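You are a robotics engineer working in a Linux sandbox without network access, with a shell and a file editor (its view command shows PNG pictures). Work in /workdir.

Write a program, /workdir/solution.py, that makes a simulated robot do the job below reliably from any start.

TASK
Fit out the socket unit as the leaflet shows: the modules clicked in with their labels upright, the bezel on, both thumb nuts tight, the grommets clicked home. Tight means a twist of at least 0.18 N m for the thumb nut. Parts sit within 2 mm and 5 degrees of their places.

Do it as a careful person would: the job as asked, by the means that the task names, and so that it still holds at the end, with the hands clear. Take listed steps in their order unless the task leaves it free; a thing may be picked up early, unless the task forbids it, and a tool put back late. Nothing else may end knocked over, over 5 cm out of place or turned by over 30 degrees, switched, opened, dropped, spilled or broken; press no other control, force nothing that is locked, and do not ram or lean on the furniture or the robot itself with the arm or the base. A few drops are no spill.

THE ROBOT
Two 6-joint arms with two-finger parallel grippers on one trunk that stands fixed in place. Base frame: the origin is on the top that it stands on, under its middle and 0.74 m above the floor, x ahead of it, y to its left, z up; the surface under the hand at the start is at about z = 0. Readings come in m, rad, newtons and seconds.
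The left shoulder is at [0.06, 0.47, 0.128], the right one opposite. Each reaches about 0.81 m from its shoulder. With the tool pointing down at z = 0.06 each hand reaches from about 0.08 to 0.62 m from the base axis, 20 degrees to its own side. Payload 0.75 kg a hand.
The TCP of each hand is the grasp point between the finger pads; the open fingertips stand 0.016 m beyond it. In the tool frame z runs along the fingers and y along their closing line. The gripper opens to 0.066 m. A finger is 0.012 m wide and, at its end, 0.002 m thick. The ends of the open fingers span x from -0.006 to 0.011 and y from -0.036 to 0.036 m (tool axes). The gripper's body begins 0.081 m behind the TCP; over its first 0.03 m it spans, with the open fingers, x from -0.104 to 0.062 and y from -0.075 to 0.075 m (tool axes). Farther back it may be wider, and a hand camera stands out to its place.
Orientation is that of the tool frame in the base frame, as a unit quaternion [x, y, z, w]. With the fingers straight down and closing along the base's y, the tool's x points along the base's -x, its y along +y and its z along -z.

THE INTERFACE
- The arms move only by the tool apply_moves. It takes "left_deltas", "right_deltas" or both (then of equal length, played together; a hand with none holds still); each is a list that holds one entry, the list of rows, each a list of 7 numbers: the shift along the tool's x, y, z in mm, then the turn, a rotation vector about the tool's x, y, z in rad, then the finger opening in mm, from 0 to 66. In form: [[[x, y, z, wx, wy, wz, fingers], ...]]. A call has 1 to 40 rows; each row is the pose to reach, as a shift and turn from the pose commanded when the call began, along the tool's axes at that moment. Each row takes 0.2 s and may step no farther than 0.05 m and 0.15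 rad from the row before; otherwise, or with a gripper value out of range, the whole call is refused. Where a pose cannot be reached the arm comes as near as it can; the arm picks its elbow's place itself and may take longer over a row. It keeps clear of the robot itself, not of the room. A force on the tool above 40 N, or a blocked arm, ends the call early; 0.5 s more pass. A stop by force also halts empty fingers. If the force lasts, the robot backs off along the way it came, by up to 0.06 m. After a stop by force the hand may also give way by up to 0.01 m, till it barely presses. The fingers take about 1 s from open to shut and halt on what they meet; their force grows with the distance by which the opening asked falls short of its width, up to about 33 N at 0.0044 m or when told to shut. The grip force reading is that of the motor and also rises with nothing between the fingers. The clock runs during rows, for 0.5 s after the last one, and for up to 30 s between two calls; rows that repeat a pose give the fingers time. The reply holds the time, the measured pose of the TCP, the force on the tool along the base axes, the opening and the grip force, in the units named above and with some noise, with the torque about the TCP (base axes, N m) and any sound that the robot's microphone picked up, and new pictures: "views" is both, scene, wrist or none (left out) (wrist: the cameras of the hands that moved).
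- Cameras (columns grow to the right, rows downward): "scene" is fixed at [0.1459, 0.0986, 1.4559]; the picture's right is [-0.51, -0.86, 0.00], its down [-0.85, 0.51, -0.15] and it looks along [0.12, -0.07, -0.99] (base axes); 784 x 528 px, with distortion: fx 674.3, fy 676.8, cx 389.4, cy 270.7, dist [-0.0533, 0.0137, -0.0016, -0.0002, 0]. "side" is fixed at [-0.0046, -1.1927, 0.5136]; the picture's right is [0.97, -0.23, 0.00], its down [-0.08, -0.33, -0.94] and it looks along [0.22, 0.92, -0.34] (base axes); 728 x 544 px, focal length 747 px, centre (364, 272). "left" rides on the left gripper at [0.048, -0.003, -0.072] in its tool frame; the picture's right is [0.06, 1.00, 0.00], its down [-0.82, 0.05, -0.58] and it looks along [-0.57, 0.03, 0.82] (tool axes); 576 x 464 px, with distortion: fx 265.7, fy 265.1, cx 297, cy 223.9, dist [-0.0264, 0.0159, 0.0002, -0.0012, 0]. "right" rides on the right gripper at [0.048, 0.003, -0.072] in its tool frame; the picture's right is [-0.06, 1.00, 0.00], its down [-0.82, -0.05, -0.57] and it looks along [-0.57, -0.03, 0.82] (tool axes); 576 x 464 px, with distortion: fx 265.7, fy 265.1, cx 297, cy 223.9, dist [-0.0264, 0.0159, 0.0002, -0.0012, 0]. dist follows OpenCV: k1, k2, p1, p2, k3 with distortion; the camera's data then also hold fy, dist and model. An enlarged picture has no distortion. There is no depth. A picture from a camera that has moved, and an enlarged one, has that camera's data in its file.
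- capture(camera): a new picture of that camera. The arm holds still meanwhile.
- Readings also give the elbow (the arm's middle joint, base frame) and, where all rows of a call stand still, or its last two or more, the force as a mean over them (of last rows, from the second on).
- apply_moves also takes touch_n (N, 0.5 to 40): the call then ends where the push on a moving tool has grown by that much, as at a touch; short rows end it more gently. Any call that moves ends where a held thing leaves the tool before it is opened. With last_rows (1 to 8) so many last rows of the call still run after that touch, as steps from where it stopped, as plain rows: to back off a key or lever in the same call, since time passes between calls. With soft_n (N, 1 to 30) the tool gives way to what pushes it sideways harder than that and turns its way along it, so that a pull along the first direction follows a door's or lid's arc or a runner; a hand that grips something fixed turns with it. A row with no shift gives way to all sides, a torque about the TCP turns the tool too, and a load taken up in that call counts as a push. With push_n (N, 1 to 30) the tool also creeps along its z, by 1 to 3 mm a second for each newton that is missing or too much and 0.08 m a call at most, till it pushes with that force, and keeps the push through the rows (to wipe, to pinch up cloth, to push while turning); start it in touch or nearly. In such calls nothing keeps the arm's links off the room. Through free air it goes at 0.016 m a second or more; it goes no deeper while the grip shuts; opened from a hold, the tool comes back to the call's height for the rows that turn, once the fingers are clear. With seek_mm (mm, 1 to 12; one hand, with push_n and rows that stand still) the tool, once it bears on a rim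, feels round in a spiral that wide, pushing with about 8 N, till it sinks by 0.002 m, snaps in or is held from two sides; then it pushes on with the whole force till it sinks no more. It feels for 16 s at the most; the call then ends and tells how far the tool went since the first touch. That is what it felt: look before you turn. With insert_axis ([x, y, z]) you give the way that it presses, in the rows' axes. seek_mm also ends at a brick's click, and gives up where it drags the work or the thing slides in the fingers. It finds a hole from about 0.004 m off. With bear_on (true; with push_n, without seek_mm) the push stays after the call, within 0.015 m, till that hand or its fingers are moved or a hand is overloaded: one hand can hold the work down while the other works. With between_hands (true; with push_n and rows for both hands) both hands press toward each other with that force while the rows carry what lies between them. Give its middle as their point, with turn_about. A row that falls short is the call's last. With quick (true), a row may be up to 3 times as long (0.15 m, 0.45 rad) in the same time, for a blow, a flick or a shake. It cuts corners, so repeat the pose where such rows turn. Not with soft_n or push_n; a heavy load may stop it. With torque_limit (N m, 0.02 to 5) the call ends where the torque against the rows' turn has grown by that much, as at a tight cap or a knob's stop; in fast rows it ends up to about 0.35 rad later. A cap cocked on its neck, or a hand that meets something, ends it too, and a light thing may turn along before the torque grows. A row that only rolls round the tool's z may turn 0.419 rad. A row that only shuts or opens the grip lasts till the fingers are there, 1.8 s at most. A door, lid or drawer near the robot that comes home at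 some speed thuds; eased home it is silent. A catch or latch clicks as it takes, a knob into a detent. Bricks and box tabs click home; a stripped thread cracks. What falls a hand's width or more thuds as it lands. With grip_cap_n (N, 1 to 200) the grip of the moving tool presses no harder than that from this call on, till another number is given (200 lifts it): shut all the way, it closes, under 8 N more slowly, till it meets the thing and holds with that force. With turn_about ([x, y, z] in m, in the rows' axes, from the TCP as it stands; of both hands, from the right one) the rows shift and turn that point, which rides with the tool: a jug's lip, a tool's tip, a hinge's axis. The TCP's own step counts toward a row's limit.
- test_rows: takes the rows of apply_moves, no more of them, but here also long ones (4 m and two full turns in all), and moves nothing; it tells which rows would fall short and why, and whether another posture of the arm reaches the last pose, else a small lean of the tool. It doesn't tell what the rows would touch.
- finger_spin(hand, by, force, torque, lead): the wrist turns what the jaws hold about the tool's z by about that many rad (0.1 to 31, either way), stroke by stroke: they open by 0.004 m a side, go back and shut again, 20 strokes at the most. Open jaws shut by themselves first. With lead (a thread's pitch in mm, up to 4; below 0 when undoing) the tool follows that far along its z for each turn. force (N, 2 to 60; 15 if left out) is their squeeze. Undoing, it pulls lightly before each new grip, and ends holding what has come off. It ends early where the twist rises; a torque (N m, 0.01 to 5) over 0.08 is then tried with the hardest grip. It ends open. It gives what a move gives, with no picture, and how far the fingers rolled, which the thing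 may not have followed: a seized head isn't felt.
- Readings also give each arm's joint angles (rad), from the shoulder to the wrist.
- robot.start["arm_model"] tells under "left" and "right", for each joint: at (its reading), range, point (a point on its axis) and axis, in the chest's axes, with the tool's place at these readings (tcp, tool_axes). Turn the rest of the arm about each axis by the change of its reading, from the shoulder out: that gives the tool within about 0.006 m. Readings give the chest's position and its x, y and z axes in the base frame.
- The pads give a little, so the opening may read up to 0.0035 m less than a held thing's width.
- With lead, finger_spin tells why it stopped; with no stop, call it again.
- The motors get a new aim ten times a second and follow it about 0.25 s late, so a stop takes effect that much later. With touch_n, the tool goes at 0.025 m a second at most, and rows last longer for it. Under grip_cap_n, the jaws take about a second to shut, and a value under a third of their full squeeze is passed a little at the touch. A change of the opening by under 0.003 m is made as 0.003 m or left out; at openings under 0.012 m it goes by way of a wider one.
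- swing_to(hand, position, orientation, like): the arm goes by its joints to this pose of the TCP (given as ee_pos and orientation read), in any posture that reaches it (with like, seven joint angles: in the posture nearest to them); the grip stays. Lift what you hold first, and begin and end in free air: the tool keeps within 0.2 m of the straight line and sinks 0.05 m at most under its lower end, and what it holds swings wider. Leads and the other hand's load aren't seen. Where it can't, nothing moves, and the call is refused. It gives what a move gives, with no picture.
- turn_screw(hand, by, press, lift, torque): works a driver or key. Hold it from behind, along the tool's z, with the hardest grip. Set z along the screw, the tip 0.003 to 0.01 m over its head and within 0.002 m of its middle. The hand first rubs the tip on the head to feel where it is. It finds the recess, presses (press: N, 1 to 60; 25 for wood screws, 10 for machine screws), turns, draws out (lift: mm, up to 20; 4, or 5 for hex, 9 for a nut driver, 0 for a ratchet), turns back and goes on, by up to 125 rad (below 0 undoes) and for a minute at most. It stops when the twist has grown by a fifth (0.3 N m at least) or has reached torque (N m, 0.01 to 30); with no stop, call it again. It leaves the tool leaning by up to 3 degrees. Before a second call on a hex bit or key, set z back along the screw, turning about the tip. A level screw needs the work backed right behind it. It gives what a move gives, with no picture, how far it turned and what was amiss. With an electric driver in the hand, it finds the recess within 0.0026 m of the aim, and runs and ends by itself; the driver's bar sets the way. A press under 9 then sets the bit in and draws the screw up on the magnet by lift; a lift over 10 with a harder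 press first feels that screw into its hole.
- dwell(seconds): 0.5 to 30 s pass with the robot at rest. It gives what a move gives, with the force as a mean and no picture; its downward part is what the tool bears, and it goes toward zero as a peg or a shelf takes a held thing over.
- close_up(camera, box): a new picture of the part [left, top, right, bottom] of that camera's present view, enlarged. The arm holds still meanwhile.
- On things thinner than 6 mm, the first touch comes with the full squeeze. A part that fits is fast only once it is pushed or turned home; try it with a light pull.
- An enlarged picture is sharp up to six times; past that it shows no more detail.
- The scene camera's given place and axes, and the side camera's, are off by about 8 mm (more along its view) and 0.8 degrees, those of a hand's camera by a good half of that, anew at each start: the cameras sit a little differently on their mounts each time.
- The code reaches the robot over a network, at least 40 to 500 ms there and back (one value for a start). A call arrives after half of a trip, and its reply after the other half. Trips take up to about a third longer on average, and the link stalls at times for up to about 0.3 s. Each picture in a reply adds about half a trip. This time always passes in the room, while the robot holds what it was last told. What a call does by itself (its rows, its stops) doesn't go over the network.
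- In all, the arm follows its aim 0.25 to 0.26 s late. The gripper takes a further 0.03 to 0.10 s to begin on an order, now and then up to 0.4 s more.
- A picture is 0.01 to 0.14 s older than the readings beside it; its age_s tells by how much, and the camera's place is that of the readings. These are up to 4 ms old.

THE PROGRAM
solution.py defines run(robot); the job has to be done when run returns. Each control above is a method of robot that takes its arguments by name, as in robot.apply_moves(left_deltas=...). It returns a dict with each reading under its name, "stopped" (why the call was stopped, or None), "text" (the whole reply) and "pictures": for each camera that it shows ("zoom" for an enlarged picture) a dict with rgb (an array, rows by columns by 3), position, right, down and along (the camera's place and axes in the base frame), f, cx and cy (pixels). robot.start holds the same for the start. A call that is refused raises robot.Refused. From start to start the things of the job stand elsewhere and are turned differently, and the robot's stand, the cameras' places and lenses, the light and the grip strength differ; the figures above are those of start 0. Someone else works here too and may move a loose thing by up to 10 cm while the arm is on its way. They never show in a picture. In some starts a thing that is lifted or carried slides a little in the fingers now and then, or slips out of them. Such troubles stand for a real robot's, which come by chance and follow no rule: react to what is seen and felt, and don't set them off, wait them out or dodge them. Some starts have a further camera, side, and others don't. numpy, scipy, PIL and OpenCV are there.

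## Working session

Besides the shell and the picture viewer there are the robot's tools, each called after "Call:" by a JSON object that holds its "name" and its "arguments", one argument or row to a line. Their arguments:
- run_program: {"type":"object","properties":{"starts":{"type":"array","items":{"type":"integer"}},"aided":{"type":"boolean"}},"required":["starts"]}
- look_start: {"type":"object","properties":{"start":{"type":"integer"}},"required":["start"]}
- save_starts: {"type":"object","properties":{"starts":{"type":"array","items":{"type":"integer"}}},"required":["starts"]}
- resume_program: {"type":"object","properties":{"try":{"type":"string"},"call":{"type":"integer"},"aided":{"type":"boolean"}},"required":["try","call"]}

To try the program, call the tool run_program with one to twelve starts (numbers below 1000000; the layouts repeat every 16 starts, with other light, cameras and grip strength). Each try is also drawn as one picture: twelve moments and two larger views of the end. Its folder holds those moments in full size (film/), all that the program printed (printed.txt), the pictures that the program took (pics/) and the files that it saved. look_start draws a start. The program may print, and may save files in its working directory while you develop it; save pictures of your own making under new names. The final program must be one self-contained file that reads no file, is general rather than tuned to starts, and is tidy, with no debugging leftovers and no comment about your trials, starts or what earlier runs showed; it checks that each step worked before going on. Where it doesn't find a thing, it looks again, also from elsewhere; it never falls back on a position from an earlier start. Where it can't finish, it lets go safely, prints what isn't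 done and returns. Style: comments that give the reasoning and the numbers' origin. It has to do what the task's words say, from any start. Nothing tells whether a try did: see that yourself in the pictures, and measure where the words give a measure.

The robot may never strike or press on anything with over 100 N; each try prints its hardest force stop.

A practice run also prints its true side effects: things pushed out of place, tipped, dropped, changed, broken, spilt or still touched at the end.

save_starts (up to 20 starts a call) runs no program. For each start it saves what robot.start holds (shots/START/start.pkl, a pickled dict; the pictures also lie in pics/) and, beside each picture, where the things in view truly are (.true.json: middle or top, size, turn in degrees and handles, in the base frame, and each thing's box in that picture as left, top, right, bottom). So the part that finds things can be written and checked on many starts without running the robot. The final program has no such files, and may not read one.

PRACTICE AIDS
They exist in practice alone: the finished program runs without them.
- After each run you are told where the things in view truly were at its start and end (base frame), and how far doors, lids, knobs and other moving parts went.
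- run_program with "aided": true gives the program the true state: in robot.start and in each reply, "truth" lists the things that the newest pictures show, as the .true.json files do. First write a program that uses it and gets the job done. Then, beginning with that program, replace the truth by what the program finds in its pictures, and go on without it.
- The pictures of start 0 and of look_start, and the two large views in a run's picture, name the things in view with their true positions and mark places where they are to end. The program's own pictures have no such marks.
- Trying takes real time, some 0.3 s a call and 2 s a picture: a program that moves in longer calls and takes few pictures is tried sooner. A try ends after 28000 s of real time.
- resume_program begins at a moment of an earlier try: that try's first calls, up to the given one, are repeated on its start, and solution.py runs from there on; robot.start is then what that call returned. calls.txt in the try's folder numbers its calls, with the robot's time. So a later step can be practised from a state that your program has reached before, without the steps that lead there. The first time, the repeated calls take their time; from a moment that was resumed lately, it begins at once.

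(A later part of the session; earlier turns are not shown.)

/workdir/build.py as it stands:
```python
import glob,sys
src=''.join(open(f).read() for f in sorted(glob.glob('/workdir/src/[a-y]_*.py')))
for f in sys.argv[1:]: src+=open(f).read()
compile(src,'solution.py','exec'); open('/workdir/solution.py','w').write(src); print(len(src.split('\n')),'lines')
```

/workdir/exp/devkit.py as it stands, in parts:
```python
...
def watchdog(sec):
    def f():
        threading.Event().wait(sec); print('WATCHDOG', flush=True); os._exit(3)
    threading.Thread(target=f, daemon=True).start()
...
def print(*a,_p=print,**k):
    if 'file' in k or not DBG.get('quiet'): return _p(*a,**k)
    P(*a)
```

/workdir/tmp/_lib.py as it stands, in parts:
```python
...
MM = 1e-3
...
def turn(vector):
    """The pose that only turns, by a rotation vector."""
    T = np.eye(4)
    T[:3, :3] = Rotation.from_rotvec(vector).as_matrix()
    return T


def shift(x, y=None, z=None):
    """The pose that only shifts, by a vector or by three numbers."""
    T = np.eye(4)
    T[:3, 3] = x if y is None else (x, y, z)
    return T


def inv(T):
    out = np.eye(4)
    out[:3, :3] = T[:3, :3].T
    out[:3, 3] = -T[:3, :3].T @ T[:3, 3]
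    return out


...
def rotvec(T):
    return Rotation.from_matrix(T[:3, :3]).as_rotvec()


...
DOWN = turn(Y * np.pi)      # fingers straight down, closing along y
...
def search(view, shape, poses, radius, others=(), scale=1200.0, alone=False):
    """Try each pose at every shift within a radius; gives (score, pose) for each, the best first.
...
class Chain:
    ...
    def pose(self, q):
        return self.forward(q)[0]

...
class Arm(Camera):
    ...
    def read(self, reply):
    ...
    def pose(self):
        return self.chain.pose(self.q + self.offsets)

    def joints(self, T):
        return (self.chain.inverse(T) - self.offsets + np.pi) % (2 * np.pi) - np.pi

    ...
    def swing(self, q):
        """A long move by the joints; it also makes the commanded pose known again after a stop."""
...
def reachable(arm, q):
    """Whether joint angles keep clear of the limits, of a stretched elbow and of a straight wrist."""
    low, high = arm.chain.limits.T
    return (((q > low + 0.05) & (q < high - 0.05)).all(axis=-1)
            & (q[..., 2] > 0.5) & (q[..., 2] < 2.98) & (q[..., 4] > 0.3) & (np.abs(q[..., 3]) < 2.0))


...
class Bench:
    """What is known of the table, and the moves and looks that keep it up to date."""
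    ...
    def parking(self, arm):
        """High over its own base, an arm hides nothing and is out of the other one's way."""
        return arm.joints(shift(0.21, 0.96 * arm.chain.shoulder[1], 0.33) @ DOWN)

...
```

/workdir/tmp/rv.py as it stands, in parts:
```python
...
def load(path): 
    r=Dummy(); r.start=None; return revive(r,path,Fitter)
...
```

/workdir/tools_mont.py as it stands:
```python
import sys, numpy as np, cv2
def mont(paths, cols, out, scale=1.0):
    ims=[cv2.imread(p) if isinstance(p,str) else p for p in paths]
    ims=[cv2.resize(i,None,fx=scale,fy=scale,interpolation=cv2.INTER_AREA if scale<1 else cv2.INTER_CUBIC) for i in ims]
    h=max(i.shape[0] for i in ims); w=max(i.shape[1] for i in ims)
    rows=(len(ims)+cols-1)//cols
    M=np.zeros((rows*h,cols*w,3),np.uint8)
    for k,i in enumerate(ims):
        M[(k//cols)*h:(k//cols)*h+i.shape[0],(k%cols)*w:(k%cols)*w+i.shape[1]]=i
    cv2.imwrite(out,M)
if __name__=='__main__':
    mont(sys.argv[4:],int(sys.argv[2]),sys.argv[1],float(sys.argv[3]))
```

```bash
cd /workdir && cat src/i_do.py src/j_run.py
```

```text
# ---------------------------------------------------------------- handling the parts

def read_face(view, part):
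    """Turn an upright module's pose the way its face shows, for its outline doesn't tell."""
    def darkest(x, y, z):
        """The darker tones in a square of 7 mm round a point of the face."""
        grid = np.array([(x + dx, y + dy, z) for dx in np.arange(-3.5, 4, 0.5) for dy in np.arange(-3.5, 4, 0.5)])
        return np.percentile(sample(view.tones(), view.project(carry(part.pose, grid * MM))).max(axis=-1), 12)

    if part.kind is MAINS:
        # The pin holes lie 10 mm from the middle, 4 mm down in the recess, and belong along x.
        right, wrong = ((darkest(x, y, -4) + darkest(-x, -y, -4)) / 2 for x, y in ((10, 0), (0, 10)))
        angle = np.pi / 2
    elif part.kind.colour in LABELLED:
        # The port lies about 7 mm from the middle, and the label farther out on the other side.
        right, wrong, angle = darkest(0, -7, 0), darkest(0, 7, 0), np.pi
    else:
        right, wrong, angle = 0, 1, 0
    P('   face', part.name, float(right), float(wrong))
    if wrong < right:
        part.pose = part.pose @ turn(Z * angle)
    part.read = abs(right - wrong) > 0.2


class Handler(Bench):
    """Takes parts up and sets them down."""

    def measure(self, arm, thing):
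        """A close look with a hand's camera; the scene camera may have been 15 mm off."""
        view = arm.look(thing.around(0.015))
        poses = swivelled(thing, thing.kind.rested(thing.pose), range(-8, 9, 4))
        score, pose = fit_near(view, thing, poses, 0.02, self.solids(thing))
        if score < SURE - 0.1:
            thing.pose = None
            raise Mishap(f"the {thing.name} isn't where it was")
        thing.pose = pose
        if pose[2, 2] > 0.9:
            read_face(view, thing)

    def take(self, part):
        arm, grasp, tool = Plan(self, part).taking()
        for _ in range(4):
            arm.asked = min(grasp.width + GAPE, WIDE)
            self.travel(arm, raised(tool, HOVER))
            if not self.undisturbed():
                raise Mishap("something has been moved")
            before, way = part.pose, inv(part.pose) @ tool
            self.measure(arm, part)
            if norm(gap(before, part.pose)[3:]) < 0.3:
                tool = part.pose @ way
                if awkwardness(arm, self.relief(but=part), tool[None], grasp.width + GAPE)[0] < np.inf:
                    break
            arm, grasp, tool = Plan(self, part).taking()
        else:
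            raise Mishap(f"the {part.name} can't be taken")
        part.tried[arm, grasp] += 0.3
        arm.line(raised(tool, 0.6 * HOVER))
        arm.line(tool)
        arm.settle(tool, 1.2 * MM)
        arm.grip(0)
        arm.load, arm.grasp, arm.hold = part, grasp, inv(grasp.pose)
        P('   grip', arm.opening, grasp.width)
        if not arm.holds():
            raise Mishap(f"the fingers missed the {part.name}")
        arm.line(raised(tool, HOVER))
        self.inspect(arm)
        return arm

    def inspect(self, arm, view=None):
        """How the part lies in the fingers: the pads set it square, but it can slide and swivel on them."""
        part = arm.load
        view = view or arm.look(part.around(0.01, arm.pose @ arm.hold))
        pads = view.tool @ shift(Z * (TIP - 4 * MM))
        starts = [pads @ shift(0, 0, slide * MM) @ turn(Y * swivel * DEG) @ inv(pads) @ view.tool @ arm.hold
                  for slide, swivel in ((3, 0), (-3, 0), (0, 10), (0, -10), (0, 22), (0, -22))]
        fit = track(view, part.shape, view.tool @ arm.hold, doubt([3, 1.5, 3], [0.7, 5, 0.7], view.tool), (), starts)
        if fit.support < 0.3:
            raise Mishap(f"the {part.name} doesn't lie in the fingers as it should")
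        arm.hold = inv(view.tool) @ fit.pose

    def release(self, arm, gape):
        arm.load.pose, arm.load = arm.pose @ arm.hold, None
        arm.grip(arm.grasp.width + gape)

    def set_down(self, arm, spot):
        part = arm.load
        self.travel(arm, raised(spot, HOVER) @ inv(arm.hold))
        self.inspect(arm)
        tool = spot @ inv(arm.hold)
        arm.line(raised(tool, 8 * MM))
        arm.settle(raised(tool, 8 * MM), 1.5 * MM)
        # The height is right to a millimetre, and aimed 3 mm deeper, the soft arm presses with about 10 N.
        arm.line(raised(tool, -3 * MM), step=6 * MM, free=False)
        P('   set down', gap(tool, arm.pose) * 1000, arm.force)
        self.release(arm, GAPE)
        part.pose = part.kind.rested(part.pose)
        arm.line(raised(tool, HOVER))


def roll_range(arm, relief):
    """The angles between which the wrist can roll from where it is, with the hand's body clear."""
    angles = np.arange(-2.8, 2.85, 0.1)
    points, ranks = hand_points(round(arm.asked / MM))
    poses = arm.chain.pose(np.array([(*arm.q[:5], angle) for angle in angles]) + arm.offsets)
    blocked = angles[relief.spare(poses, points[ranks == 2], 3) < 0]
    return (max([-2.8, *(blocked[blocked < arm.q[5] - 0.2] + 0.1)]),
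            min([2.8, *(blocked[blocked > arm.q[5] + 0.2] - 0.1)]))


def twist_tight(arm, limit):
    """Turn a held nut on in small steps; tells whether it got tight, or else still runs free.

    On a free nut it reads up to 0.1 N m, from the wrist's friction and noise, so 0.32 is asked
    of it where 0.18 is needed. A seated nut's twist grows by 0.03 N m a step.
    """
    twists = [0.0]
    while arm.aim[5] < limit and np.mean(twists[-2:]) > 0.02 * min(len(twists) - 3, 6) - 0.03 and len(twists) < 25:
        arm.roll(arm.aim[5] + 0.04)
        twists.append(arm.twist)
        if np.mean(twists[-2:]) > 0.32:
            P('   twists', np.array(twists))
            return True
    P('   twists', np.array(twists))
    return False


class Fitter(Handler):
    """Fits the parts one by one."""

    def measure_housing(self, arm):
        view, housing, others = arm.look(), self.housing, ()
        if arm.load:
            self.inspect(arm, view)
            others = placed(view.tool @ arm.hold, arm.load.shape.solids)
        score, pose = fit_near(view, housing, swivelled(housing, housing.pose, (0, -2, 2)), 0.012, others)
        if score < SURE - 0.15:
            housing.pose = None
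            raise Mishap("the housing isn't where it was")
        housing.pose = pose

    def sight(self, arm):
        """One picture shows both the part in the fingers and the housing round its place."""
        housing, part = self.housing, arm.load
        place = (housing.pose @ part.seat)[:3, 3]
        view = arm.look(np.vstack([cube(place, 0.04), part.around(0.005, arm.pose @ arm.hold)]))
        self.inspect(arm, view)
        fit = track(view, housing.shape, housing.pose, doubt([1.2] * 3, [0.3] * 3),
                    placed(view.tool @ arm.hold, part.shape.solids),
                    [shift(2.5 * MM * side * axis) @ housing.pose for axis in (X, Y, Z) for side in (-1, 1)])
        if fit.support < 0.35:
            raise Mishap("the housing isn't where it was")
        housing.pose = fit.pose

    def line_up(self, arm, same):
        """Bring the part to 3 mm over its hole; gives the tool's pose for any height over the seat."""
        seat, entry = arm.load.seat @ same, arm.load.kind.entry

        def tool(lift):
            return self.housing.pose @ raised(seat, lift) @ inv(arm.hold)

        self.travel(arm, tool(entry + 35 * MM))
        self.measure_housing(arm)
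        # At 13 mm it is still above the caps next to it, between which it has 2 mm of room.
        for lift, within in ((entry + 13 * MM, 1.5 * MM), (entry + 3 * MM, 0.7 * MM)):
            for _ in range(3):
                arm.line(tool(lift))
                arm.settle(tool(lift), within)
                self.sight(arm)
                if arm.miss(tool(lift)) < within + 1 * MM:
                    break
            P('   lined', lift, arm.settle(tool(lift), within))
        return tool

    def lower(self, arm, tool, lift):
        """Aim the tool at that height; gives the height that it has truly reached."""
        arm.line(tool(lift), step=5 * MM, free=False)
        P('   lower', lift, gap(tool(0), arm.pose) * 1000, arm.force)
        return gap(tool(0), arm.pose)[2]

    def lodge(self, part, lift):
        part.lift = lift
        self.housing.shape = self.assembly()

    def plug_in(self, arm, same):
        """Bring a part into its bay or hole, or onto its studs, as far as it goes with no force."""
        part = arm.load
        entry, clicks = part.kind.entry, arm.clicks
        tool = self.line_up(arm, same)
        # A nut's bore has 0.2 mm of room and next to no lead-in, so it always has to be felt for.
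        lift = self.lower(arm, tool, entry + 1 * MM if part.kind is NUT else entry - 8 * MM)
        if lift > entry - 3 * MM and part.kind is not BEZEL:
            arm.seek()
            offset = gap(tool(0), arm.pose)[:3]
            lift, self.housing.pose = offset[2], shift(offset * (0.5, 0.5, 0)) @ self.housing.pose
            P('   seek', offset * 1000, arm.force, sound(arm.reply))
        if lift > entry - 3 * MM or not arm.holds():
            raise Mishap(f"the {part.name} met the rim of its place")
        # The fingertips stay above the caps; a part that clicks comes to rest at 11 to 14 mm anyway.
        tips = carry(tool(0), np.vstack(finger_prisms(arm.opening)))[:, 2].min() - self.housing.pose[2, 3]
        deepest = CAP - tips if part.kind is BEZEL else max(CAP + 2 * MM - tips, 11 * MM)
        if lift > deepest + 1 * MM:
            self.lower(arm, tool, deepest)
        # A part that has caught on something swivels or slides in the fingers while the hand goes on.
        self.inspect(arm)
        corners = carry(inv(self.housing.pose @ part.seat @ same) @ arm.pose @ arm.hold, part.shape.corners)
        P('   in', (corners - part.shape.corners)[:, 2].max() * 1000)
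        if (corners - part.shape.corners)[:, 2].max() > entry - 2 * MM:
            raise Mishap(f"the {part.name} has caught on its way in")
        self.release(arm, 8 * MM)
        part.seat = part.seat @ same
        self.lodge(part, part.kind.perch)
        arm.line(raised(arm.pose, 35 * MM))
        part.clicked = arm.clicks > clicks

    def proud(self, arm, part):
        """Look how far a part that has been put in stands over its seat."""
        seat = self.housing.pose @ part.seat
        view = arm.look(part.around(0.02, seat))
        others = placed(self.housing.pose, self.assembly(but=part).solids)
        fits = [refine([view], part.shape, raised(seat, lift * MM), doubt([0.7, 0.7, 3], [1, 1, 1]), None, others,
                       np.array([1.5, 0.8, 0.4, 0.2]) * MM) for lift in (0, 5, 11)]
        P('   proud', np.array([(f.support, gap(seat, f.pose)[2] * 1000) for f in fits]).ravel())
        self.lodge(part, gap(seat, max(fits, key=lambda fit: fit.support).pose)[2])
        return part.lift

    def approach(self, part):
        """Bring the upright fingers of the arm with the easier reach over a part that has been put in.

        Gives that arm, and its tool's pose for any height of the fingertips over the seated part's top.
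        """
        pushes, relief = part.kind.pushes, self.relief()
        tools = self.housing.pose @ raised(part.seat, part.lift + 8 * MM) @ np.array([push.pose for push in pushes])
        costs = [awkwardness(arm, relief, tools, pushes[0].width) + 0.5 * norm(arm.pose[:3, 3] - tools[0, :3, 3])
                 + 0.1 * np.abs(arm.joints(tools)[:, 5] - arm.q[5])
                 + 10 * max(norm((tools[0, :3, 3] - arm.chain.shoulder)[:2]) - 0.45, 0) for arm in self.arms]
        if np.min(costs) == np.inf:
            raise Mishap(f"the {part.name} is out of reach")
        a, k = np.unravel_index(np.argmin(costs), np.shape(costs))
        arm = self.arms[a]

        def tool(lift):
            return self.housing.pose @ raised(part.seat, lift) @ pushes[k].pose

        arm.asked = pushes[k].width
        self.travel(arm, tool(70 * MM))
        self.measure_housing(arm)
        self.proud(arm, part)
        return arm, tool

    def confirm(self, arm, tool, part, felt):
        """A part counts as fitted when it was felt to be so, and is then seen to be down."""
        arm.line(tool(70 * MM))
        self.lodge(part, 0.0 if felt else part.lift)
        self.measure_housing(arm)
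        # The camera reads heights up to 2.5 mm high, where the bevels' edges mislead it.
        part.fitted = self.proud(arm, part) < 3.5 * MM and felt
        if part.fitted:
            self.lodge(part, 0.0)

    def press(self, part):
        """Click a part home. The click comes at 18 to 35 N as read; one more push after it seats the part fully."""
        arm, tool = self.approach(part)
        clicks, firm = arm.clicks, False
        arm.line(tool(part.lift + 5 * MM))
        arm.settle(tool(part.lift + 5 * MM), 1 * MM)
        with contextlib.suppress(Mishap):
            self.lower(arm, tool, part.lift - 3 * MM)
            for force in range(13, 40, 3):
                firm, part.clicked = force > 24, part.clicked or arm.clicks > clicks
                arm.bear(tool(gap(tool(0), arm.pose)[2]), force)
                P('   press', arm.name, force, gap(tool(0), arm.pose) * 1000, arm.force, sound(arm.reply))
                if part.clicked or arm.force[2] > 34.5:
                    break
        part.clicked |= arm.clicks > clicks
        self.confirm(arm, tool, part, part.clicked or (firm and gap(tool(0), arm.pose)[2] < 2 * MM))

    def tighten(self, part):
        """Run a nut down its six turns in fast strokes of the wrist, then tighten it in small steps."""
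        arm, tool = self.approach(part)
        work = tool(-9 * MM)        # the fingertips stay 5 mm above the bezel
        arm.line(work)
        arm.settle(work, 1 * MM)
        low, high = roll_range(arm, self.relief())
        # Aimed at the middle of their friction, the other joints let the nut lead the hand.
        rest = arm.joints(work) - arm.play(arm.q)[0]
        tight, seated, turned = False, True, 0.0
        while not tight and turned < 10 * 2 * np.pi:
            arm.send([np.r_[rest[:5], arm.aim[5]]])
            arm.roll(low)
            # A fast stroke stops late, so there the fingers hold lightly and slip before the thread can strip.
            arm.grip(0, grip_cap_n=200 if seated else 9)
            if arm.opening < 22 * MM:
                raise Mishap(f"the fingers missed the {part.name}")
            if seated:
                tight, seated = twist_tight(arm, high), False
            else:
                with contextlib.suppress(Mishap):
                    arm.roll(high, torque_limit=0.08)
                seated = bool(arm.reply["stopped"]) or arm.twist > 0.12
            turned += max(arm.q[5] - low, 1)
            P('   stroke', gap(work, arm.pose)[:3] * 1000, arm.force, arm.opening, arm.twist, arm.q[5], low, high, sound(arm.reply))
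            arm.grip(part.kind.pushes[0].width, grip_cap_n=200)
        arm.roll(arm.joints(work)[5])
        self.confirm(arm, tool, part, tight)

    def check_bezel(self, part):
        """Once it is on both studs, they guide it past the caps, and it drops the last 7 mm by itself."""
        self.confirm(*self.approach(part), part, True)

    def advance(self, part):
        """The next step for this part, from where it now is."""
        self.find()
        arm = next((arm for arm in self.arms if arm.load is part), None)
        for thing in (self.housing, part):
            if thing.pose is None:
                raise Mishap(f"the {thing.name} wasn't found")
        if part.lift is not None:
            return {NUT: self.tighten, BEZEL: self.check_bezel}.get(part.kind, self.press)(part)
        arm = arm or self.take(part)
        same, spot = Plan(self, part).bringing(arm)
        P(part.name, arm.name, arm.grasp.yaw, arm.grasp.lean, arm.grasp.flip, None if spot is None else spot[:3, 3])
        if spot is None:
            self.plug_in(arm, same)
        else:
            self.set_down(arm, spot)

    def recover(self):
        """After a mishap: feel what the hands still hold, and lift them clear."""
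        for arm in self.arms:
            if arm.load:
                arm.grip(0)
                if not arm.holds():
                    arm.load.pose, arm.load = None, None
            if not arm.load and arm.asked == 0:
                arm.grip(arm.opening + GAPE)
            if arm.pose[2, 3] < 0.13:
                arm.line(raised(arm.pose, 45 * MM))

    def fit(self, part):
        for _ in range(10):
            try:
                self.advance(part)
            except (Mishap, self.robot.Refused) as mishap:
                print(f"Trying anew: {mishap}.")
                self.recover()
            if part.fitted:
                break

    def leave(self):
        """Put down what the hands still hold, and take them clear of the work."""
        for arm in self.arms:
            with contextlib.suppress(Mishap, self.robot.Refused):
                if arm.load:
                    self.set_down(arm, Plan(self, arm.load).nearest_spot(arm))
            with contextlib.suppress(Mishap, self.robot.Refused):
                self.park(arm)


def run(robot):
    fitter = Fitter(robot)
    try:
        fitter.survey()
        # The leaflet's steps build on each other, so none is begun unless those before it are done.
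        for part in fitter.parts:
            fitter.fit(part)
            if not part.fitted:
                break
    except (Mishap, robot.Refused) as mishap:
        print(f"Giving up: {mishap}.")
    fitter.leave()
    left = [part.name for part in fitter.parts if not part.fitted]
    print("Not done: " + ", ".join(left) + "." if left else "The socket unit is fitted out.")
```

```bash
cd /workdir && cat tmp/t1.py tmp/rv.py && ls runs | tail -20 && tail -30 runs/029_start51/out.txt | cut -c1-220 && cat exp/e10.py exp/e11.py
```

```text
import pickle,numpy as np,sys,re
np.set_printoptions(precision=3,suppress=True,linewidth=220)
L=pickle.load(open(sys.argv[1]+'/log.pkl','rb')); a,b=int(sys.argv[2]),int(sys.argv[3])
for j,(n,k,r,dt) in list(enumerate(L,1))[a-1:b]:
    h=k.get('hand') or k.get('camera') or ('left' if 'left_deltas' in k else 'right')
    if n in('capture','close_up'): print(j,n,h); continue
    rows=k.get(h+'_deltas'); ex=' '.join(l for l in r['text'].split('\n') if not re.match(r'(left|right)[_ ]|chest|t:|truth|picture|stops so',l))[:330]
    print(j,r['t'],n[:5],h,(len(rows[0]),np.array(rows[0])[-1]) if rows else '',np.array(r[h+'_ee_pos']),np.delete(r[h+'_joint angles'],2),r[h+'_contact_force'],r[h+'_gripper_width'],ex)
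exec(open('dev.py').read()); exec(open('exp/devkit.py').read().split('DBG=dict')[0])
class Dummy: pass
def load(path): 
    r=Dummy(); r.start=None; return revive(r,path,Fitter)
def picture(run,n):
    f=glob.glob('%s/pics/%03d_*.png'%(run,n))[0]; d=json.load(open(f[:-4]+'.json')); d['rgb']=cv2.imread(f)[...,::-1].copy(); return d
017_start16
018_start16
019_start16
020_start16
021_start16
022_start16
023_start16
024_start16
025_start16
026_start16
027_start16
028_start16
029_start48
029_start49
029_start50
029_start51
029_start52
029_start53
030_start53
031_start51
   grip 0.0 0.0448
Trying anew: the fingers missed the switch module.
    48 undisturbed blue network module 0.60 [-1.52  0.29  2.76  0.03  0.05 -0.72]
    49 measure switch module 0.81 [ 0.25  0.15  3.7  -0.15 -0.17  0.22]
   face switch module 0.0 1.0
   grip 0.0 0.0448
Trying anew: the fingers missed the switch module.
Trying anew: the left arm fell short of its goal.
    50 measure switch module 0.65 [-0.34 -1.06  3.27  0.41 -0.24  0.28]
   face switch module 0.0 1.0
Trying anew: the left arm fell short of its goal.
    51 measure switch module 0.58 [-0.02 -0.03  0.49 -0.11 -0.04  0.  ]
   face switch module 0.0 1.0
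Trying anew: the left arm fell short of its goal.
    52 measure switch module 0.83 [ 0.56  0.87 -0.76 -0.49  0.27 -0.09]
   face switch module 0.0 1.0
Trying anew: the left arm fell short of its goal.
    53 measure switch module 0.66 [-0.51 -0.83  0.63  0.62 -0.27  0.09]
   face switch module 0.0 1.0
Trying anew: the left arm fell short of its goal.
    54 measure switch module 0.59 [-0.11 -0.1  -0.01 -0.22  0.03 -0.02]
   face switch module 0.0 1.0
Trying anew: the left arm fell short of its goal.
    55 measure switch module 0.82 [ 0.65  1.09 -0.91 -0.08  0.13 -0.1 ]
   face switch module 0.0 1.0
Trying anew: the left arm fell short of its goal.
    56 measure switch module 0.45 [-0.42 -1.36  1.27  0.03 -0.13  0.04]
Trying anew: the switch module isn't where it was.
== switch module False call 349 t=741 wall=323 cpu=75
Not done: switch module, charging module, laptop module, video module, blue network module, yellow network module, audio module, bezel, first thumb nut, second thumb nut, first grommet, second grommet.
def run(robot):
    watchdog(1500); robot=Spy(robot); DBG['quiet']=DBG['loud']=True; t0=time.time()
    b=revive(robot,'/workdir/runs/018_start16/state.pkl',Fitter)
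    for a in b.arms: a.adrift=False
    b.lodge(b.bezel,0.)
    try:
        for p in b.parts[9:]:
            b.fit(p); print('==',p.name,p.fitted,b.arms[0].reply['t'],b.arms[1].reply['t'],time.time()-t0)
            if not p.fitted: break
        for a in b.arms: b.park(a)
    finally: pickle.dump(robot.log,open('log.pkl','wb'))
def run(robot):
    watchdog(200)
    def t(rows):
        r=robot.test_rows(left_deltas=[rows]); print({k:v for k,v in r.items() if k!='text' and not k.startswith(('left_','right_','chest'))}, repr(r['text'][:700]))
    if robot.start['t']<200:
        t(pickle.load(open('/workdir/tmp/rows53.pkl','rb'))['left_deltas'][0])
    else:
        t([[0,0,20,0,0,0,58]]); t([[0,0,55,0,0,0,58]]); t([[0,0,0,0,0,1.5,58],[0,0,55,0,0,1.5,58]]); t([[0,0,0,0,0,-1.2,58],[0,0,55,0,0,-1.2,58]])
```

```bash
cd /workdir && ls runs/029_start51 | head -50; cat runs/029_start51/printed.txt | cut -c1-200 | tail -30; nproc; free -g
```

```text
calls.txt
dbg001.jpg
dbg002.jpg
dbg003.jpg
dbg004.jpg
dbg005.jpg
dbg006.jpg
dbg007.jpg
dbg008.jpg
dbg009.jpg
dbg010.jpg
dbg011.jpg
dbg012.jpg
dbg013.jpg
dbg014.jpg
dbg015.jpg
dbg016.jpg
dbg017.jpg
dbg018.jpg
dbg019.jpg
dbg020.jpg
dbg021.jpg
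dbg022.jpg
dbg023.jpg
dbg024.jpg
dbg025.jpg
dbg026.jpg
dbg027.jpg
dbg028.jpg
dbg029.jpg
dbg030.jpg
dbg031.jpg
dbg032.jpg
dbg033.jpg
dbg034.jpg
dbg035.jpg
dbg036.jpg
dbg037.jpg
dbg038.jpg
dbg039.jpg
dbg040.jpg
dbg041.jpg
dbg042.jpg
dbg043.jpg
dbg044.jpg
dbg045.jpg
dbg046.jpg
dbg047.jpg
dbg048.jpg
dbg049.jpg
Trying anew: the left arm was stopped: stopped in row 15 (left hand): the held thing left the tool; the commanded pose is now the measured one.
Trying anew: the second mains module isn't where it was.
Trying anew: the second mains module isn't where it was.
Trying anew: the second mains module isn't where it was.
Trying anew: the second mains module isn't where it was.
Trying anew: the fingers missed the switch module.
Trying anew: the fingers missed the switch module.
Trying anew: the left arm fell short of its goal.
Trying anew: the left arm fell short of its goal.
Trying anew: the left arm fell short of its goal.
Trying anew: the left arm fell short of its goal.
Trying anew: the left arm fell short of its goal.
Trying anew: the left arm fell short of its goal.
Trying anew: the left arm fell short of its goal.
Trying anew: the switch module isn't where it was.
Not done: switch module, charging module, laptop module, video module, blue network module, yellow network module, audio module, bezel, first thumb nut, second thumb nut, first grommet, second grommet
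2
               total        used        free      shared  buff/cache   available
Mem:               3           0           3           0           0           3
Swap:              0           0           0
```

```bash
cd /workdir && timeout 60 python tmp/t1.py runs/029_start51 262 310 | cut -c1-330
```

```text
262 589.2 apply left (4, array([ 4.33 , -1.554, 32.712, -0.001, -0.001,  0.019, 58.8  ])) [0.205 0.393 0.065] [ 0.305 -0.508  2.627  0.178  1.031 -1.74 ] [-0.7, 0.1, 4.3] 0.0588 
263 590.0 apply left (1, array([-0.269, -3.857,  6.425,  0.021, -0.004,  0.004, 58.8  ])) [0.205 0.393 0.065] [ 0.305 -0.508  2.628  0.178  1.031 -1.74 ] [0.5, 0.9, 4.2] 0.0588 
264 590.9 apply left (1, array([-1.242,  0.107,  0.072, -0.   , -0.004,  0.005, 58.8  ])) [0.205 0.392 0.065] [ 0.307 -0.508  2.628  0.18   1.028 -1.745] [-0.1, -1.0, 2.2] 0.0588 
265 591.7 apply left (1, array([-0.775,  0.12 ,  0.021, -0.001, -0.003, -0.002, 58.8  ])) [0.203 0.392 0.064] [ 0.309 -0.508  2.632  0.182  1.028 -1.749] [2.7, 0.4, 2.6] 0.0588 
266 592.6 apply left (1, array([-0.553,  0.049,  0.033, -0.   , -0.002, -0.   , 58.8  ])) [0.203 0.391 0.064] [ 0.316 -0.508  2.632  0.182  1.028 -1.744] [-0.2, 2.2, 2.1] 0.0588 
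267 593.4 apply left (1, array([ 1.203,  0.222, -0.237, -0.002, -0.001, -0.01 , 58.8  ])) [0.204 0.391 0.064] [ 0.307 -0.506  2.632  0.187  1.028 -1.744] [0.1, 0.1, 3.5] 0.0588 
268 594.3 apply left (1, array([-1.029, -0.136,  0.173,  0.001, -0.   ,  0.006, 58.8  ])) [0.203 0.391 0.064] [ 0.312 -0.508  2.632  0.187  1.026 -1.74 ] [6.2, -0.4, -0.2] 0.0588 
269 595.9 apply left (1, array([0., 0., 0., 0., 0., 0., 0.])) [0.204 0.39  0.064] [ 0.311 -0.51   2.634  0.19   1.023 -1.747] [3.1, -1.9, 1.0] 0.0 
270 596.8 apply left (1, array([0., 0., 0., 0., 0., 0., 0.])) [0.204 0.39  0.064] [ 0.311 -0.51   2.634  0.19   1.023 -1.747] [2.9, -1.9, 0.8] 0.0 
271 598.0 apply left (1, array([ 0.,  0.,  0.,  0.,  0.,  0., 14.])) [0.203 0.39  0.064] [ 0.311 -0.508  2.634  0.19   1.028 -1.747] [-2.6, 1.2, 0.2] 0.014 
272 600.1 apply left (7, array([-10.813,   8.22 , -73.065,  -0.03 ,   0.005,  -0.009,  14.   ])) [0.209 0.388 0.134] [ 0.316 -0.625  2.45   0.162  1.302 -1.674] [0.8, -1.3, -4.4] 0.014 
273 604.3 apply left (17, array([  16.242,   17.379, -117.994,   -0.041,    0.096,   -0.886,   14.   ])) [0.233 0.416 0.249] [ 0.234 -0.602  2.04   0.061  1.681 -0.815] [-3.5, 1.1, -4.5] 0.014 
274 608.1 apply left (16, array([  35.393,    4.64 , -102.243,   -0.107,    0.046,   -1.019,   14.   ])) [0.219 0.455 0.349] [ 0.15  -0.567  1.669 -0.047  2.025  0.086] [-1.9, 0.6, -5.3] 0.014 
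275 capture scene
276 close_up scene
277 614.6 apply left (21, array([-24.058, -51.64 , 102.268,  -0.095,  -0.052,  -0.649,  58.8  ])) [0.244 0.408 0.248] [ 0.476 -0.534  2.009 -0.15   1.691  1.079] [1.8, -0.2, 4.2] 0.0585 
278 619.2 apply left (20, array([ 58.368, -11.818, 117.957,   0.015,  -0.106,  -0.575,  58.8  ])) [0.212 0.383 0.123] [ 0.799 -0.524  2.44  -0.251  1.311  2.061] [2.8, -3.2, 1.8] 0.0585 
279 capture scene
280 close_up scene
281 close_up left
282 622.7 apply left (3, array([ 5.705,  2.799, 22.481, -0.012, -0.003, -0.002, 58.8  ])) [0.208 0.384 0.1  ] [ 0.815 -0.497  2.505 -0.26   1.232  2.112] [0.6, -0.5, 4.2] 0.0585 
283 624.2 apply left (4, array([ 7.302,  2.297, 32.606, -0.007,  0.005,  0.   , 58.8  ])) [0.208 0.384 0.068] [ 0.806 -0.422  2.576 -0.269  1.094  2.136] [-0.5, -0.7, 3.5] 0.0585 
284 625.0 apply left (1, array([-0.462, -0.245,  0.029,  0.001, -0.002, -0.004, 58.8  ])) [0.208 0.384 0.068] [ 0.806 -0.422  2.576 -0.271  1.093  2.136] [-0.5, -1.1, 3.8] 0.0585 
285 625.9 apply left (1, array([-0.426, -0.223,  0.03 ,  0.001, -0.002, -0.003, 58.8  ])) [0.208 0.384 0.067] [ 0.805 -0.422  2.58  -0.272  1.087  2.142] [2.1, -1.9, 2.6] 0.0585 
286 626.8 apply left (1, array([ 0.117, -0.082, -0.079,  0.001, -0.001,  0.001, 58.8  ])) [0.208 0.385 0.067] [ 0.805 -0.422  2.58  -0.272  1.086  2.143] [1.0, -1.1, -0.8] 0.0585 
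287 627.6 apply left (1, array([-0.189, -0.127, -0.   ,  0.001, -0.001, -0.   , 58.8  ])) [0.208 0.385 0.067] [ 0.805 -0.422  2.58  -0.272  1.086  2.143] [1.5, -1.1, -0.2] 0.0585 
288 628.4 apply left (1, array([-0.188, -0.127, -0.   ,  0.001, -0.001, -0.   , 58.8  ])) [0.208 0.385 0.067] [ 0.805 -0.422  2.58  -0.272  1.086  2.143] [1.4, -2.0, -2.3] 0.0585 
289 629.3 apply left (1, array([ 0.183, -0.072, -0.096,  0.001, -0.001,  0.002, 58.8  ])) [0.208 0.385 0.067] [ 0.805 -0.422  2.58  -0.272  1.086  2.143] [1.7, -0.6, -0.9] 0.0585 
290 630.9 apply left (1, array([0., 0., 0., 0., 0., 0., 0.])) [0.208 0.385 0.066] [ 0.808 -0.419  2.58  -0.278  1.087  2.15 ] [-0.8, 0.5, 0.3] 0.0 
291 631.8 apply left (1, array([0., 0., 0., 0., 0., 0., 0.])) [0.208 0.385 0.066] [ 0.808 -0.419  2.58  -0.278  1.087  2.149] [-1.5, -0.4, -1.0] 0.0 
292 632.8 apply left (1, array([ 0.,  0.,  0.,  0.,  0.,  0., 14.])) [0.208 0.386 0.066] [ 0.805 -0.419  2.58  -0.276  1.087  2.143] [1.3, -3.3, -1.4] 0.014 
293 634.9 apply left (7, array([-17.517,  -7.115, -70.75 ,   0.02 ,   0.   ,  -0.031,  14.   ])) [0.212 0.384 0.136] [ 0.803 -0.543  2.409 -0.255  1.365  2.086] [1.1, -0.6, -4.2] 0.014 
294 639.5 apply left (20, array([ -64.703,  -16.62 , -101.889,   -0.018,    0.107,    0.566,   14.   ])) [0.236 0.413 0.252] [ 0.489 -0.567  2.018 -0.164  1.716  1.126] [-2.9, 0.6, -4.7] 0.014 
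295 644.0 apply left (19, array([-25.166,  53.253, -91.433,   0.096,   0.053,   0.677,  14.   ])) [0.219 0.457 0.35 ] [ 0.147 -0.569  1.667 -0.056  2.026  0.11 ] [1.0, 0.8, -4.3] 0.014 
296 capture scene
297 close_up scene
298 646.4 swing left  [0.222 0.456 0.348] [ 0.147 -0.56   1.667 -0.056  2.019  0.113] [0.4, 0.3, 3.4] 0.014 
299 650.8 apply left (19, array([-17.391, -45.234, 122.967,   0.112,  -0.023,   0.993,  58.8  ])) [0.244 0.418 0.223] [ 0.22  -0.559  2.101  0.051  1.604 -0.77 ] [1.5, -0.2, 4.1] 0.0593 
300 655.1 apply left (18, array([  6.395, -40.895, 131.026,   0.056,  -0.092,   0.947,  58.8  ])) [0.204 0.395 0.093] [ 0.291 -0.569  2.56   0.168  1.166 -1.716] [3.8, -1.7, 1.0] 0.0593 
301 capture scene
302 close_up left
303 657.9 apply left (2, array([ 4.111, -0.969, 19.061,  0.008,  0.019,  0.009, 58.8  ])) [0.204 0.395 0.075] [ 0.311 -0.534  2.606  0.159  1.084 -1.717] [0.6, -0.4, 3.6] 0.0593 
304 659.0 apply left (4, array([ 1.84 , -0.175, 31.26 , -0.005, -0.016, -0.003, 58.8  ])) [0.204 0.394 0.067] [ 0.316 -0.513  2.623  0.159  1.045 -1.717] [0.9, 1.4, 4.2] 0.0593 
305 660.6 apply left (5, array([ -4.626,   2.934, -47.144,  -0.011,   0.009,  -0.014,  58.8  ])) [0.205 0.395 0.108] [ 0.311 -0.588  2.515  0.145  1.236 -1.681] [0.4, -1.4, -4.4] 0.0593 
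306 661.5 swing left  [0.206 0.395 0.108] [ 0.311 -0.588  2.513  0.145  1.23  -1.677] [0.8, 0.0, 2.6] 0.0593 
307 663.9 apply left (8, array([ 1.81 , -3.837, 12.076, -0.002, -0.19 ,  0.002, 58.8  ])) [0.204 0.396 0.096] [ 0.096 -0.541  2.559  0.321  1.229 -1.969] [1.7, -1.7, 2.5] 0.0593 
308 capture scene
309 close_up left
310 667.3 apply left (3, array([ 6.541, -0.299, 19.562, -0.005, -0.005,  0.005, 58.8  ])) [0.203 0.396 0.076] [ 0.084 -0.497  2.611  0.347  1.145 -2.021] [0.3, -1.4, 3.7] 0.0593 
```

```bash
cd /workdir && timeout 60 python tmp/t1.py runs/029_start53 18 30 | cut -c1-330; cat runs/030_start53/printed.txt runs/031_start51/printed.txt | cut -c1-900
```

```text
18 56.0 apply left (18, array([70.739,  7.662, 55.347, -0.221,  0.067,  1.585, 66.   ])) [ 0.195 -0.102  0.179] [ 1.159  0.813  0.572  0.557  1.602 -0.319] [-1.2, 1.7, -3.8] 0.066 
19 close_up left
20 60.4 apply left (16, array([  27.469, -114.762,   18.161,   -0.557,    0.3  ,    0.449,   66.   ])) [ 0.08  -0.078  0.204] [ 1.59   0.63   0.726 -0.154  1.637 -0.382] [-0.1, -21.6, 6.6] 0.066 
21 close_up left
22 64.5 apply left (16, array([-46.5  ,  24.224,  35.86 ,  -0.493,   0.239,   0.72 ,  66.   ])) [ 0.095 -0.125  0.191] [ 1.716  0.771  0.648 -0.646  1.515 -0.873] [4.0, 17.3, -3.9] 0.066 
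23 close_up left
24 69.1 apply left (18, array([64.131, -3.547, 22.128,  0.16 , -0.436,  0.231, 66.   ])) [ 0.15  -0.093  0.18 ] [ 1.449  0.545  0.981 -0.11   1.293 -1.422] [2.6, -18.9, 3.7] 0.066 
25 73.5 apply left (18, array([ 60.064,  -7.164, -37.078,  -0.229,  -0.356,   0.245,  66.   ])) [ 0.202 -0.059  0.217] [ 1.166  0.347  1.255  0.45   1.11  -2.154] [6.1, -13.5, 3.0] 0.066 
26 74.3 swing left  [ 0.201 -0.06   0.217] [ 1.169  0.346  1.255  0.445  1.103 -2.164] [0.4, 2.1, -0.2] 0.066 
27 78.8 apply left (19, array([  70.691, -118.544, -171.939,    0.066,    0.25 ,   -0.971,   66.   ])) [0.306 0.12  0.279] [ 0.824  0.021  1.438  0.295  1.374 -1.401] [6.7, -8.4, 4.0] 0.066 
28 83.0 apply left (18, array([ 123.465,  -93.603, -108.821,   -0.061,    0.23 ,   -1.061,   66.   ])) [0.305 0.308 0.317] [ 0.471 -0.298  1.604  0.168  1.663 -0.628] [7.0, -2.9, 4.6] 0.066 
29 87.4 apply left (18, array([154.195, -23.602, -46.575,  -0.147,   0.154,  -1.134,  66.   ])) [0.213 0.444 0.329] [ 0.131 -0.623  1.775  0.031  1.948  0.155] [5.3, -1.5, 5.6] 0.066 
{'stopped': None, 'every row is in reach': '', 'pictures': {}} 'every row is in reach'
{'stopped': None, 'every row is in reach': '', 'pictures': {}} 'every row is in reach'
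{'stopped': None, 'left hand would fall short': "row 1 (row 1: the arm would meet the robot's body; short by 0.022 m and 0.0 rad; no clear posture reaches the last pose from here; it does with the tool turned by [0.105, 0.244, -0.035] rad about the base axes)", 'pictures': {}} "left hand would fall short: row 1 (row 1: the arm would meet the robot's body; short by 0.022 m and 0.0 rad; no clear posture reaches the last pose from here; it does with the tool turned by [0.105, 0.244, -0.035] rad about the base axes)"
{'stopped': None, 'left hand would fall short': 'row 1, 2 (row 1: joint 6 at its end (1 is at the shoulder); short by 0.002 m and 0.157 rad; another posture of the arm reaches the last pose)', 'pictures': {}} 'left hand would fall short: row 1, 2 (row 1: joint 6 at its end (1 is at the shoulder); short by 0.002 m and 0.157 rad; another posture of the arm reaches the last pose)'
{'stopped': None, 'every row is in reach': '', 'pictures': {}} 'every row is in reach'
```

```bash
cd /workdir && cat > exp/e12.py <<'EOF'
def run(robot):
    watchdog(1500)
    b=Bench(robot); arm=b.arms[0]
    for a in b.arms: a.swing(b.parking(a))
    rng=np.random.default_rng(int(robot.start['left_ee_pos'][0]*1e5)); out=[]; t0=time.time()
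    for n in range(6000):
        if len(out)>=700 or time.time()-t0>900: break
        R=turn(np.r_[rng.normal(0,rng.choice([0.02,0.5]),2),0])@turn(Z*rng.uniform(-np.pi,np.pi))@DOWN
        if R[2,2]>-0.42: continue
        if rng.random()<0.5:
            r,be=rng.uniform(0.1,0.22),rng.uniform(-1.9,0.5); p=np.array([0.06+r*np.cos(be),0.47+r*np.sin(be),0.02]); d=Z*0.2+0.08*np.array([np.cos(be),np.sin(be),0]); grp='base'
        else:
            be=rng.uniform(-1.0,2.0); p=np.array([0,0,rng.uniform(0.02,0.22)]); d=0.24*np.array([np.cos(be),np.sin(be),0]); grp='pole'
        Ts=np.array([shift(p+d*s)@R for s in np.linspace(1,0,32)])
        q=arm.joints(Ts); ok=reachable(arm,q)
        k=int(np.argmin(ok)) if not ok.all() else 32
        if k<12 or np.abs(np.diff(q[:k],axis=0)).max()>0.5: continue
        path=np.vstack([np.linspace(arm.aim,q[0],9)[1:-1],q[:k]])
        steps=inv(arm.chain.pose(arm.aim))@arm.chain.pose(path)
        rows=[[float(v) for v in (*s[:3,3]/MM,*rotvec(s),40)] for s in steps]
        try: r=robot.test_rows(left_deltas=[rows])
        except robot.Refused as e: out.append((grp,path,'REFUSED '+str(e))); continue
        out.append((grp,path,r['text']))
    pickle.dump(out,open('tests.pkl','wb')); print(len(out),time.time()-t0)
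EOF
python build.py exp/devkit.py exp/e12.py
```

```text
2036 lines
```

Call:
{"name": "run_program", "arguments": {
  "starts": [51]
}}

```text
start 51: the program ran to its end; ended at 108 s after 702 calls; force stops 0; side effects: none; picture: runs/032_start51/film.png
truly, at the start (base frame, m): socket unit housing middle [0.176, -0.069, 0.033], turned -88.0 degrees; bezel middle [0.443, 0.035, 0.019], turned -82.0 degrees; mains socket module middle [0.377, 0.245, 0.02], turned 48.0 degrees; mains socket module middle [0.133, 0.144, 0.02], turned 52.0 degrees; switch module middle [0.204, 0.386, 0.02], turned -108.0 degrees; charging module middle [0.472, -0.408, 0.011], turned -67.0 degrees; laptop module middle [0.402, -0.168, 0.011], turned 78.0 degrees; video module middle [0.136, 0.256, 0.011], turned 6.0 degrees; network module middle [0.485, -0.242, 0.011], turned 99.0 degrees; network module middle [0.374, -0.31, 0.011], turned 103.0 degrees; audio module middle [0.273, -0.367, 0.011], turned -167.0 degrees; thumb nut middle [0.328, -0.148, 0.007], turned -82.0 degrees; cable grommet middle [0.295, 0.135, 0.014], turned 7.0 degrees; thumb nut middle [0.337, -0.222, 0.007], turned -56.0 degrees; cable grommet middle [0.511, 0.336, 0.014], turned -96.0 degrees; bezel rest middle [0.443, 0.035, 0.007], turned -82.0 degrees
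truly, at the end (base frame, m): socket unit housing middle [0.176, -0.069, 0.033], turned -88.0 degrees; bezel middle [0.443, 0.035, 0.019], turned -82.0 degrees; mains socket module middle [0.377, 0.245, 0.02], turned 48.0 degrees; mains socket module middle [0.133, 0.144, 0.02], turned 52.0 degrees; switch module middle [0.204, 0.386, 0.02], turned -108.0 degrees; charging module middle [0.472, -0.408, 0.011], turned -67.0 degrees; laptop module middle [0.402, -0.168, 0.011], turned 78.0 degrees; video module middle [0.136, 0.256, 0.011], turned 6.0 degrees; network module middle [0.485, -0.242, 0.011], turned 99.0 degrees; network module middle [0.374, -0.31, 0.011], turned 103.0 degrees; audio module middle [0.273, -0.367, 0.011], turned -167.0 degrees; thumb nut middle [0.328, -0.148, 0.007], turned -82.0 degrees; cable grommet middle [0.295, 0.135, 0.014], turned 7.0 degrees; thumb nut middle [0.337, -0.222, 0.007], turned -56.0 degrees; cable grommet middle [0.511, 0.336, 0.014], turned -96.0 degrees
700 135.73341989517212
```

```bash
cd /workdir && cat dev.py && cat > tmp/sc1.py <<'EOF'
exec(open('tmp/rv.py').read())
import collections
D=pickle.load(open('runs/032_start51/tests.pkl','rb'))
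b=load('runs/029_start51/state_s.pkl'); arm=b.arms[0]
c=collections.Counter(); B=[]
for g,path,t in D:
    m=re.search(r'row (\d+)[^(]*\(row (\d+): ([^;]*);',t)
    if not m: c[g,t[:30]]+=1; B.append((g,path,None,None)); continue
    c[g,m.group(3),int(m.group(2))>8]+=1; B.append((g,path,int(m.group(2)),m.group(3)))
for k,v in c.items(): print(k,v)
print([t for g,p,t in D if 'short' in t][:3])
pickle.dump(B,open('tmp/bound.pkl','wb'))
EOF
timeout 100 python tmp/sc1.py
```

```text
import sys,pickle,glob,json,time,os
import numpy as np, cv2
np.set_printoptions(precision=2,suppress=True,linewidth=200)
_src=''.join(open(f).read() for f in sorted(glob.glob('/workdir/src/[a-y]_*.py')))
open('/workdir/tmp/_lib.py','w').write(_src)
exec(compile(_src,'/workdir/tmp/_lib.py','exec'))
from tools_mont import mont
def canvas(v,sc=1,gamma=.75):
    return cv2.resize((255*(v.rgb[...,::-1]/255.)**gamma).astype('u1'),None,fx=sc,fy=sc,interpolation=cv2.INTER_CUBIC)
def dots(im,v,pts,sc=1,col=(0,0,255),r=7):
    for u in v.project(pts):
        if np.abs(u).max()<3000: cv2.circle(im,tuple(np.round(((u+.5)*sc-.5)*8).astype(int).tolist()),r,col,-1,cv2.LINE_AA,3)
    return im
def overlay(v,shape,T,sc=1,im=None,col=(0,0,255),others=()):
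    if im is None: im=canvas(v,sc)
    return dots(im,v,carry(T,shape.points[v.shows(shape,T,shape.points,others)]),sc,col)
def plot(series,size=(260,260),title=''):
    im=np.full((size[1],size[0],3),255,'u1'); P=np.vstack([np.c_[x,y] for x,y in series]); lo,hi=P.min(0),P.max(0)+1e-9
    f=lambda p:tuple(int(v) for v in (15+(p[0]-lo[0])/(hi[0]-lo[0])*(size[0]-30),size[1]-15-(p[1]-lo[1])/(hi[1]-lo[1])*(size[1]-45)))
    cv2.line(im,f((0,lo[1])),f((0,hi[1])),(200,200,200)); cv2.line(im,f((lo[0],0)),f((hi[0],0)),(200,200,200)); cv2.rectangle(im,(0,0),(size[0]-1,size[1]-1),(0,0,0))
    for (x,y),c in zip(series,[(255,0,0),(0,140,0),(0,0,255),(0,0,0),(200,0,200),(0,160,200)]*5):
        for p in zip(x,y): cv2.circle(im,f(p),2,c,-1)
    cv2.putText(im,'%s x %.3g..%.3g y %.3g..%.3g'%(title,lo[0],hi[0],lo[1],hi[1]),(3,14),0,.38,(0,0,0)); return im
('pole', "the arm would meet the robot's body", True) 232
('base', 'every row is in reach') 150
('pole', 'joint 6 at its end (1 is at the shoulder)', False) 48
('base', "the arm would meet the robot's body", True) 212
('base', 'joint 6 at its end (1 is at the shoulder)', False) 39
('pole', 'the arm is stretched', False) 3
('pole', 'every row is in reach') 16
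["left hand would fall short: row 35, 36, 37, 38, 39 (row 35: the arm would meet the robot's body; short by 0.008 m and 0.0 rad; another posture of the arm reaches the last pose)", 'left hand would fall short: row 7, 8, 9, 10, 11, 12, 13, 14, 15, 16, 17, 18, 19, 20, 21, 22, 23, 24, 25, 26, 27, 28, 29, 30, 31, 32, 33, 34, 35, 36, 37, 38, 39 (row 7: joint 6 at its end (1 is at the shoulder); short by 0.01 m and 0.942 rad; no clear posture reaches the last pose from here)', "left hand would fall short: row 35, 36, 37, 38, 39 (row 35: the arm would meet the robot's body; short by 0.011 m and 0.0 rad; no clear posture reaches the last pose from here)"]
```

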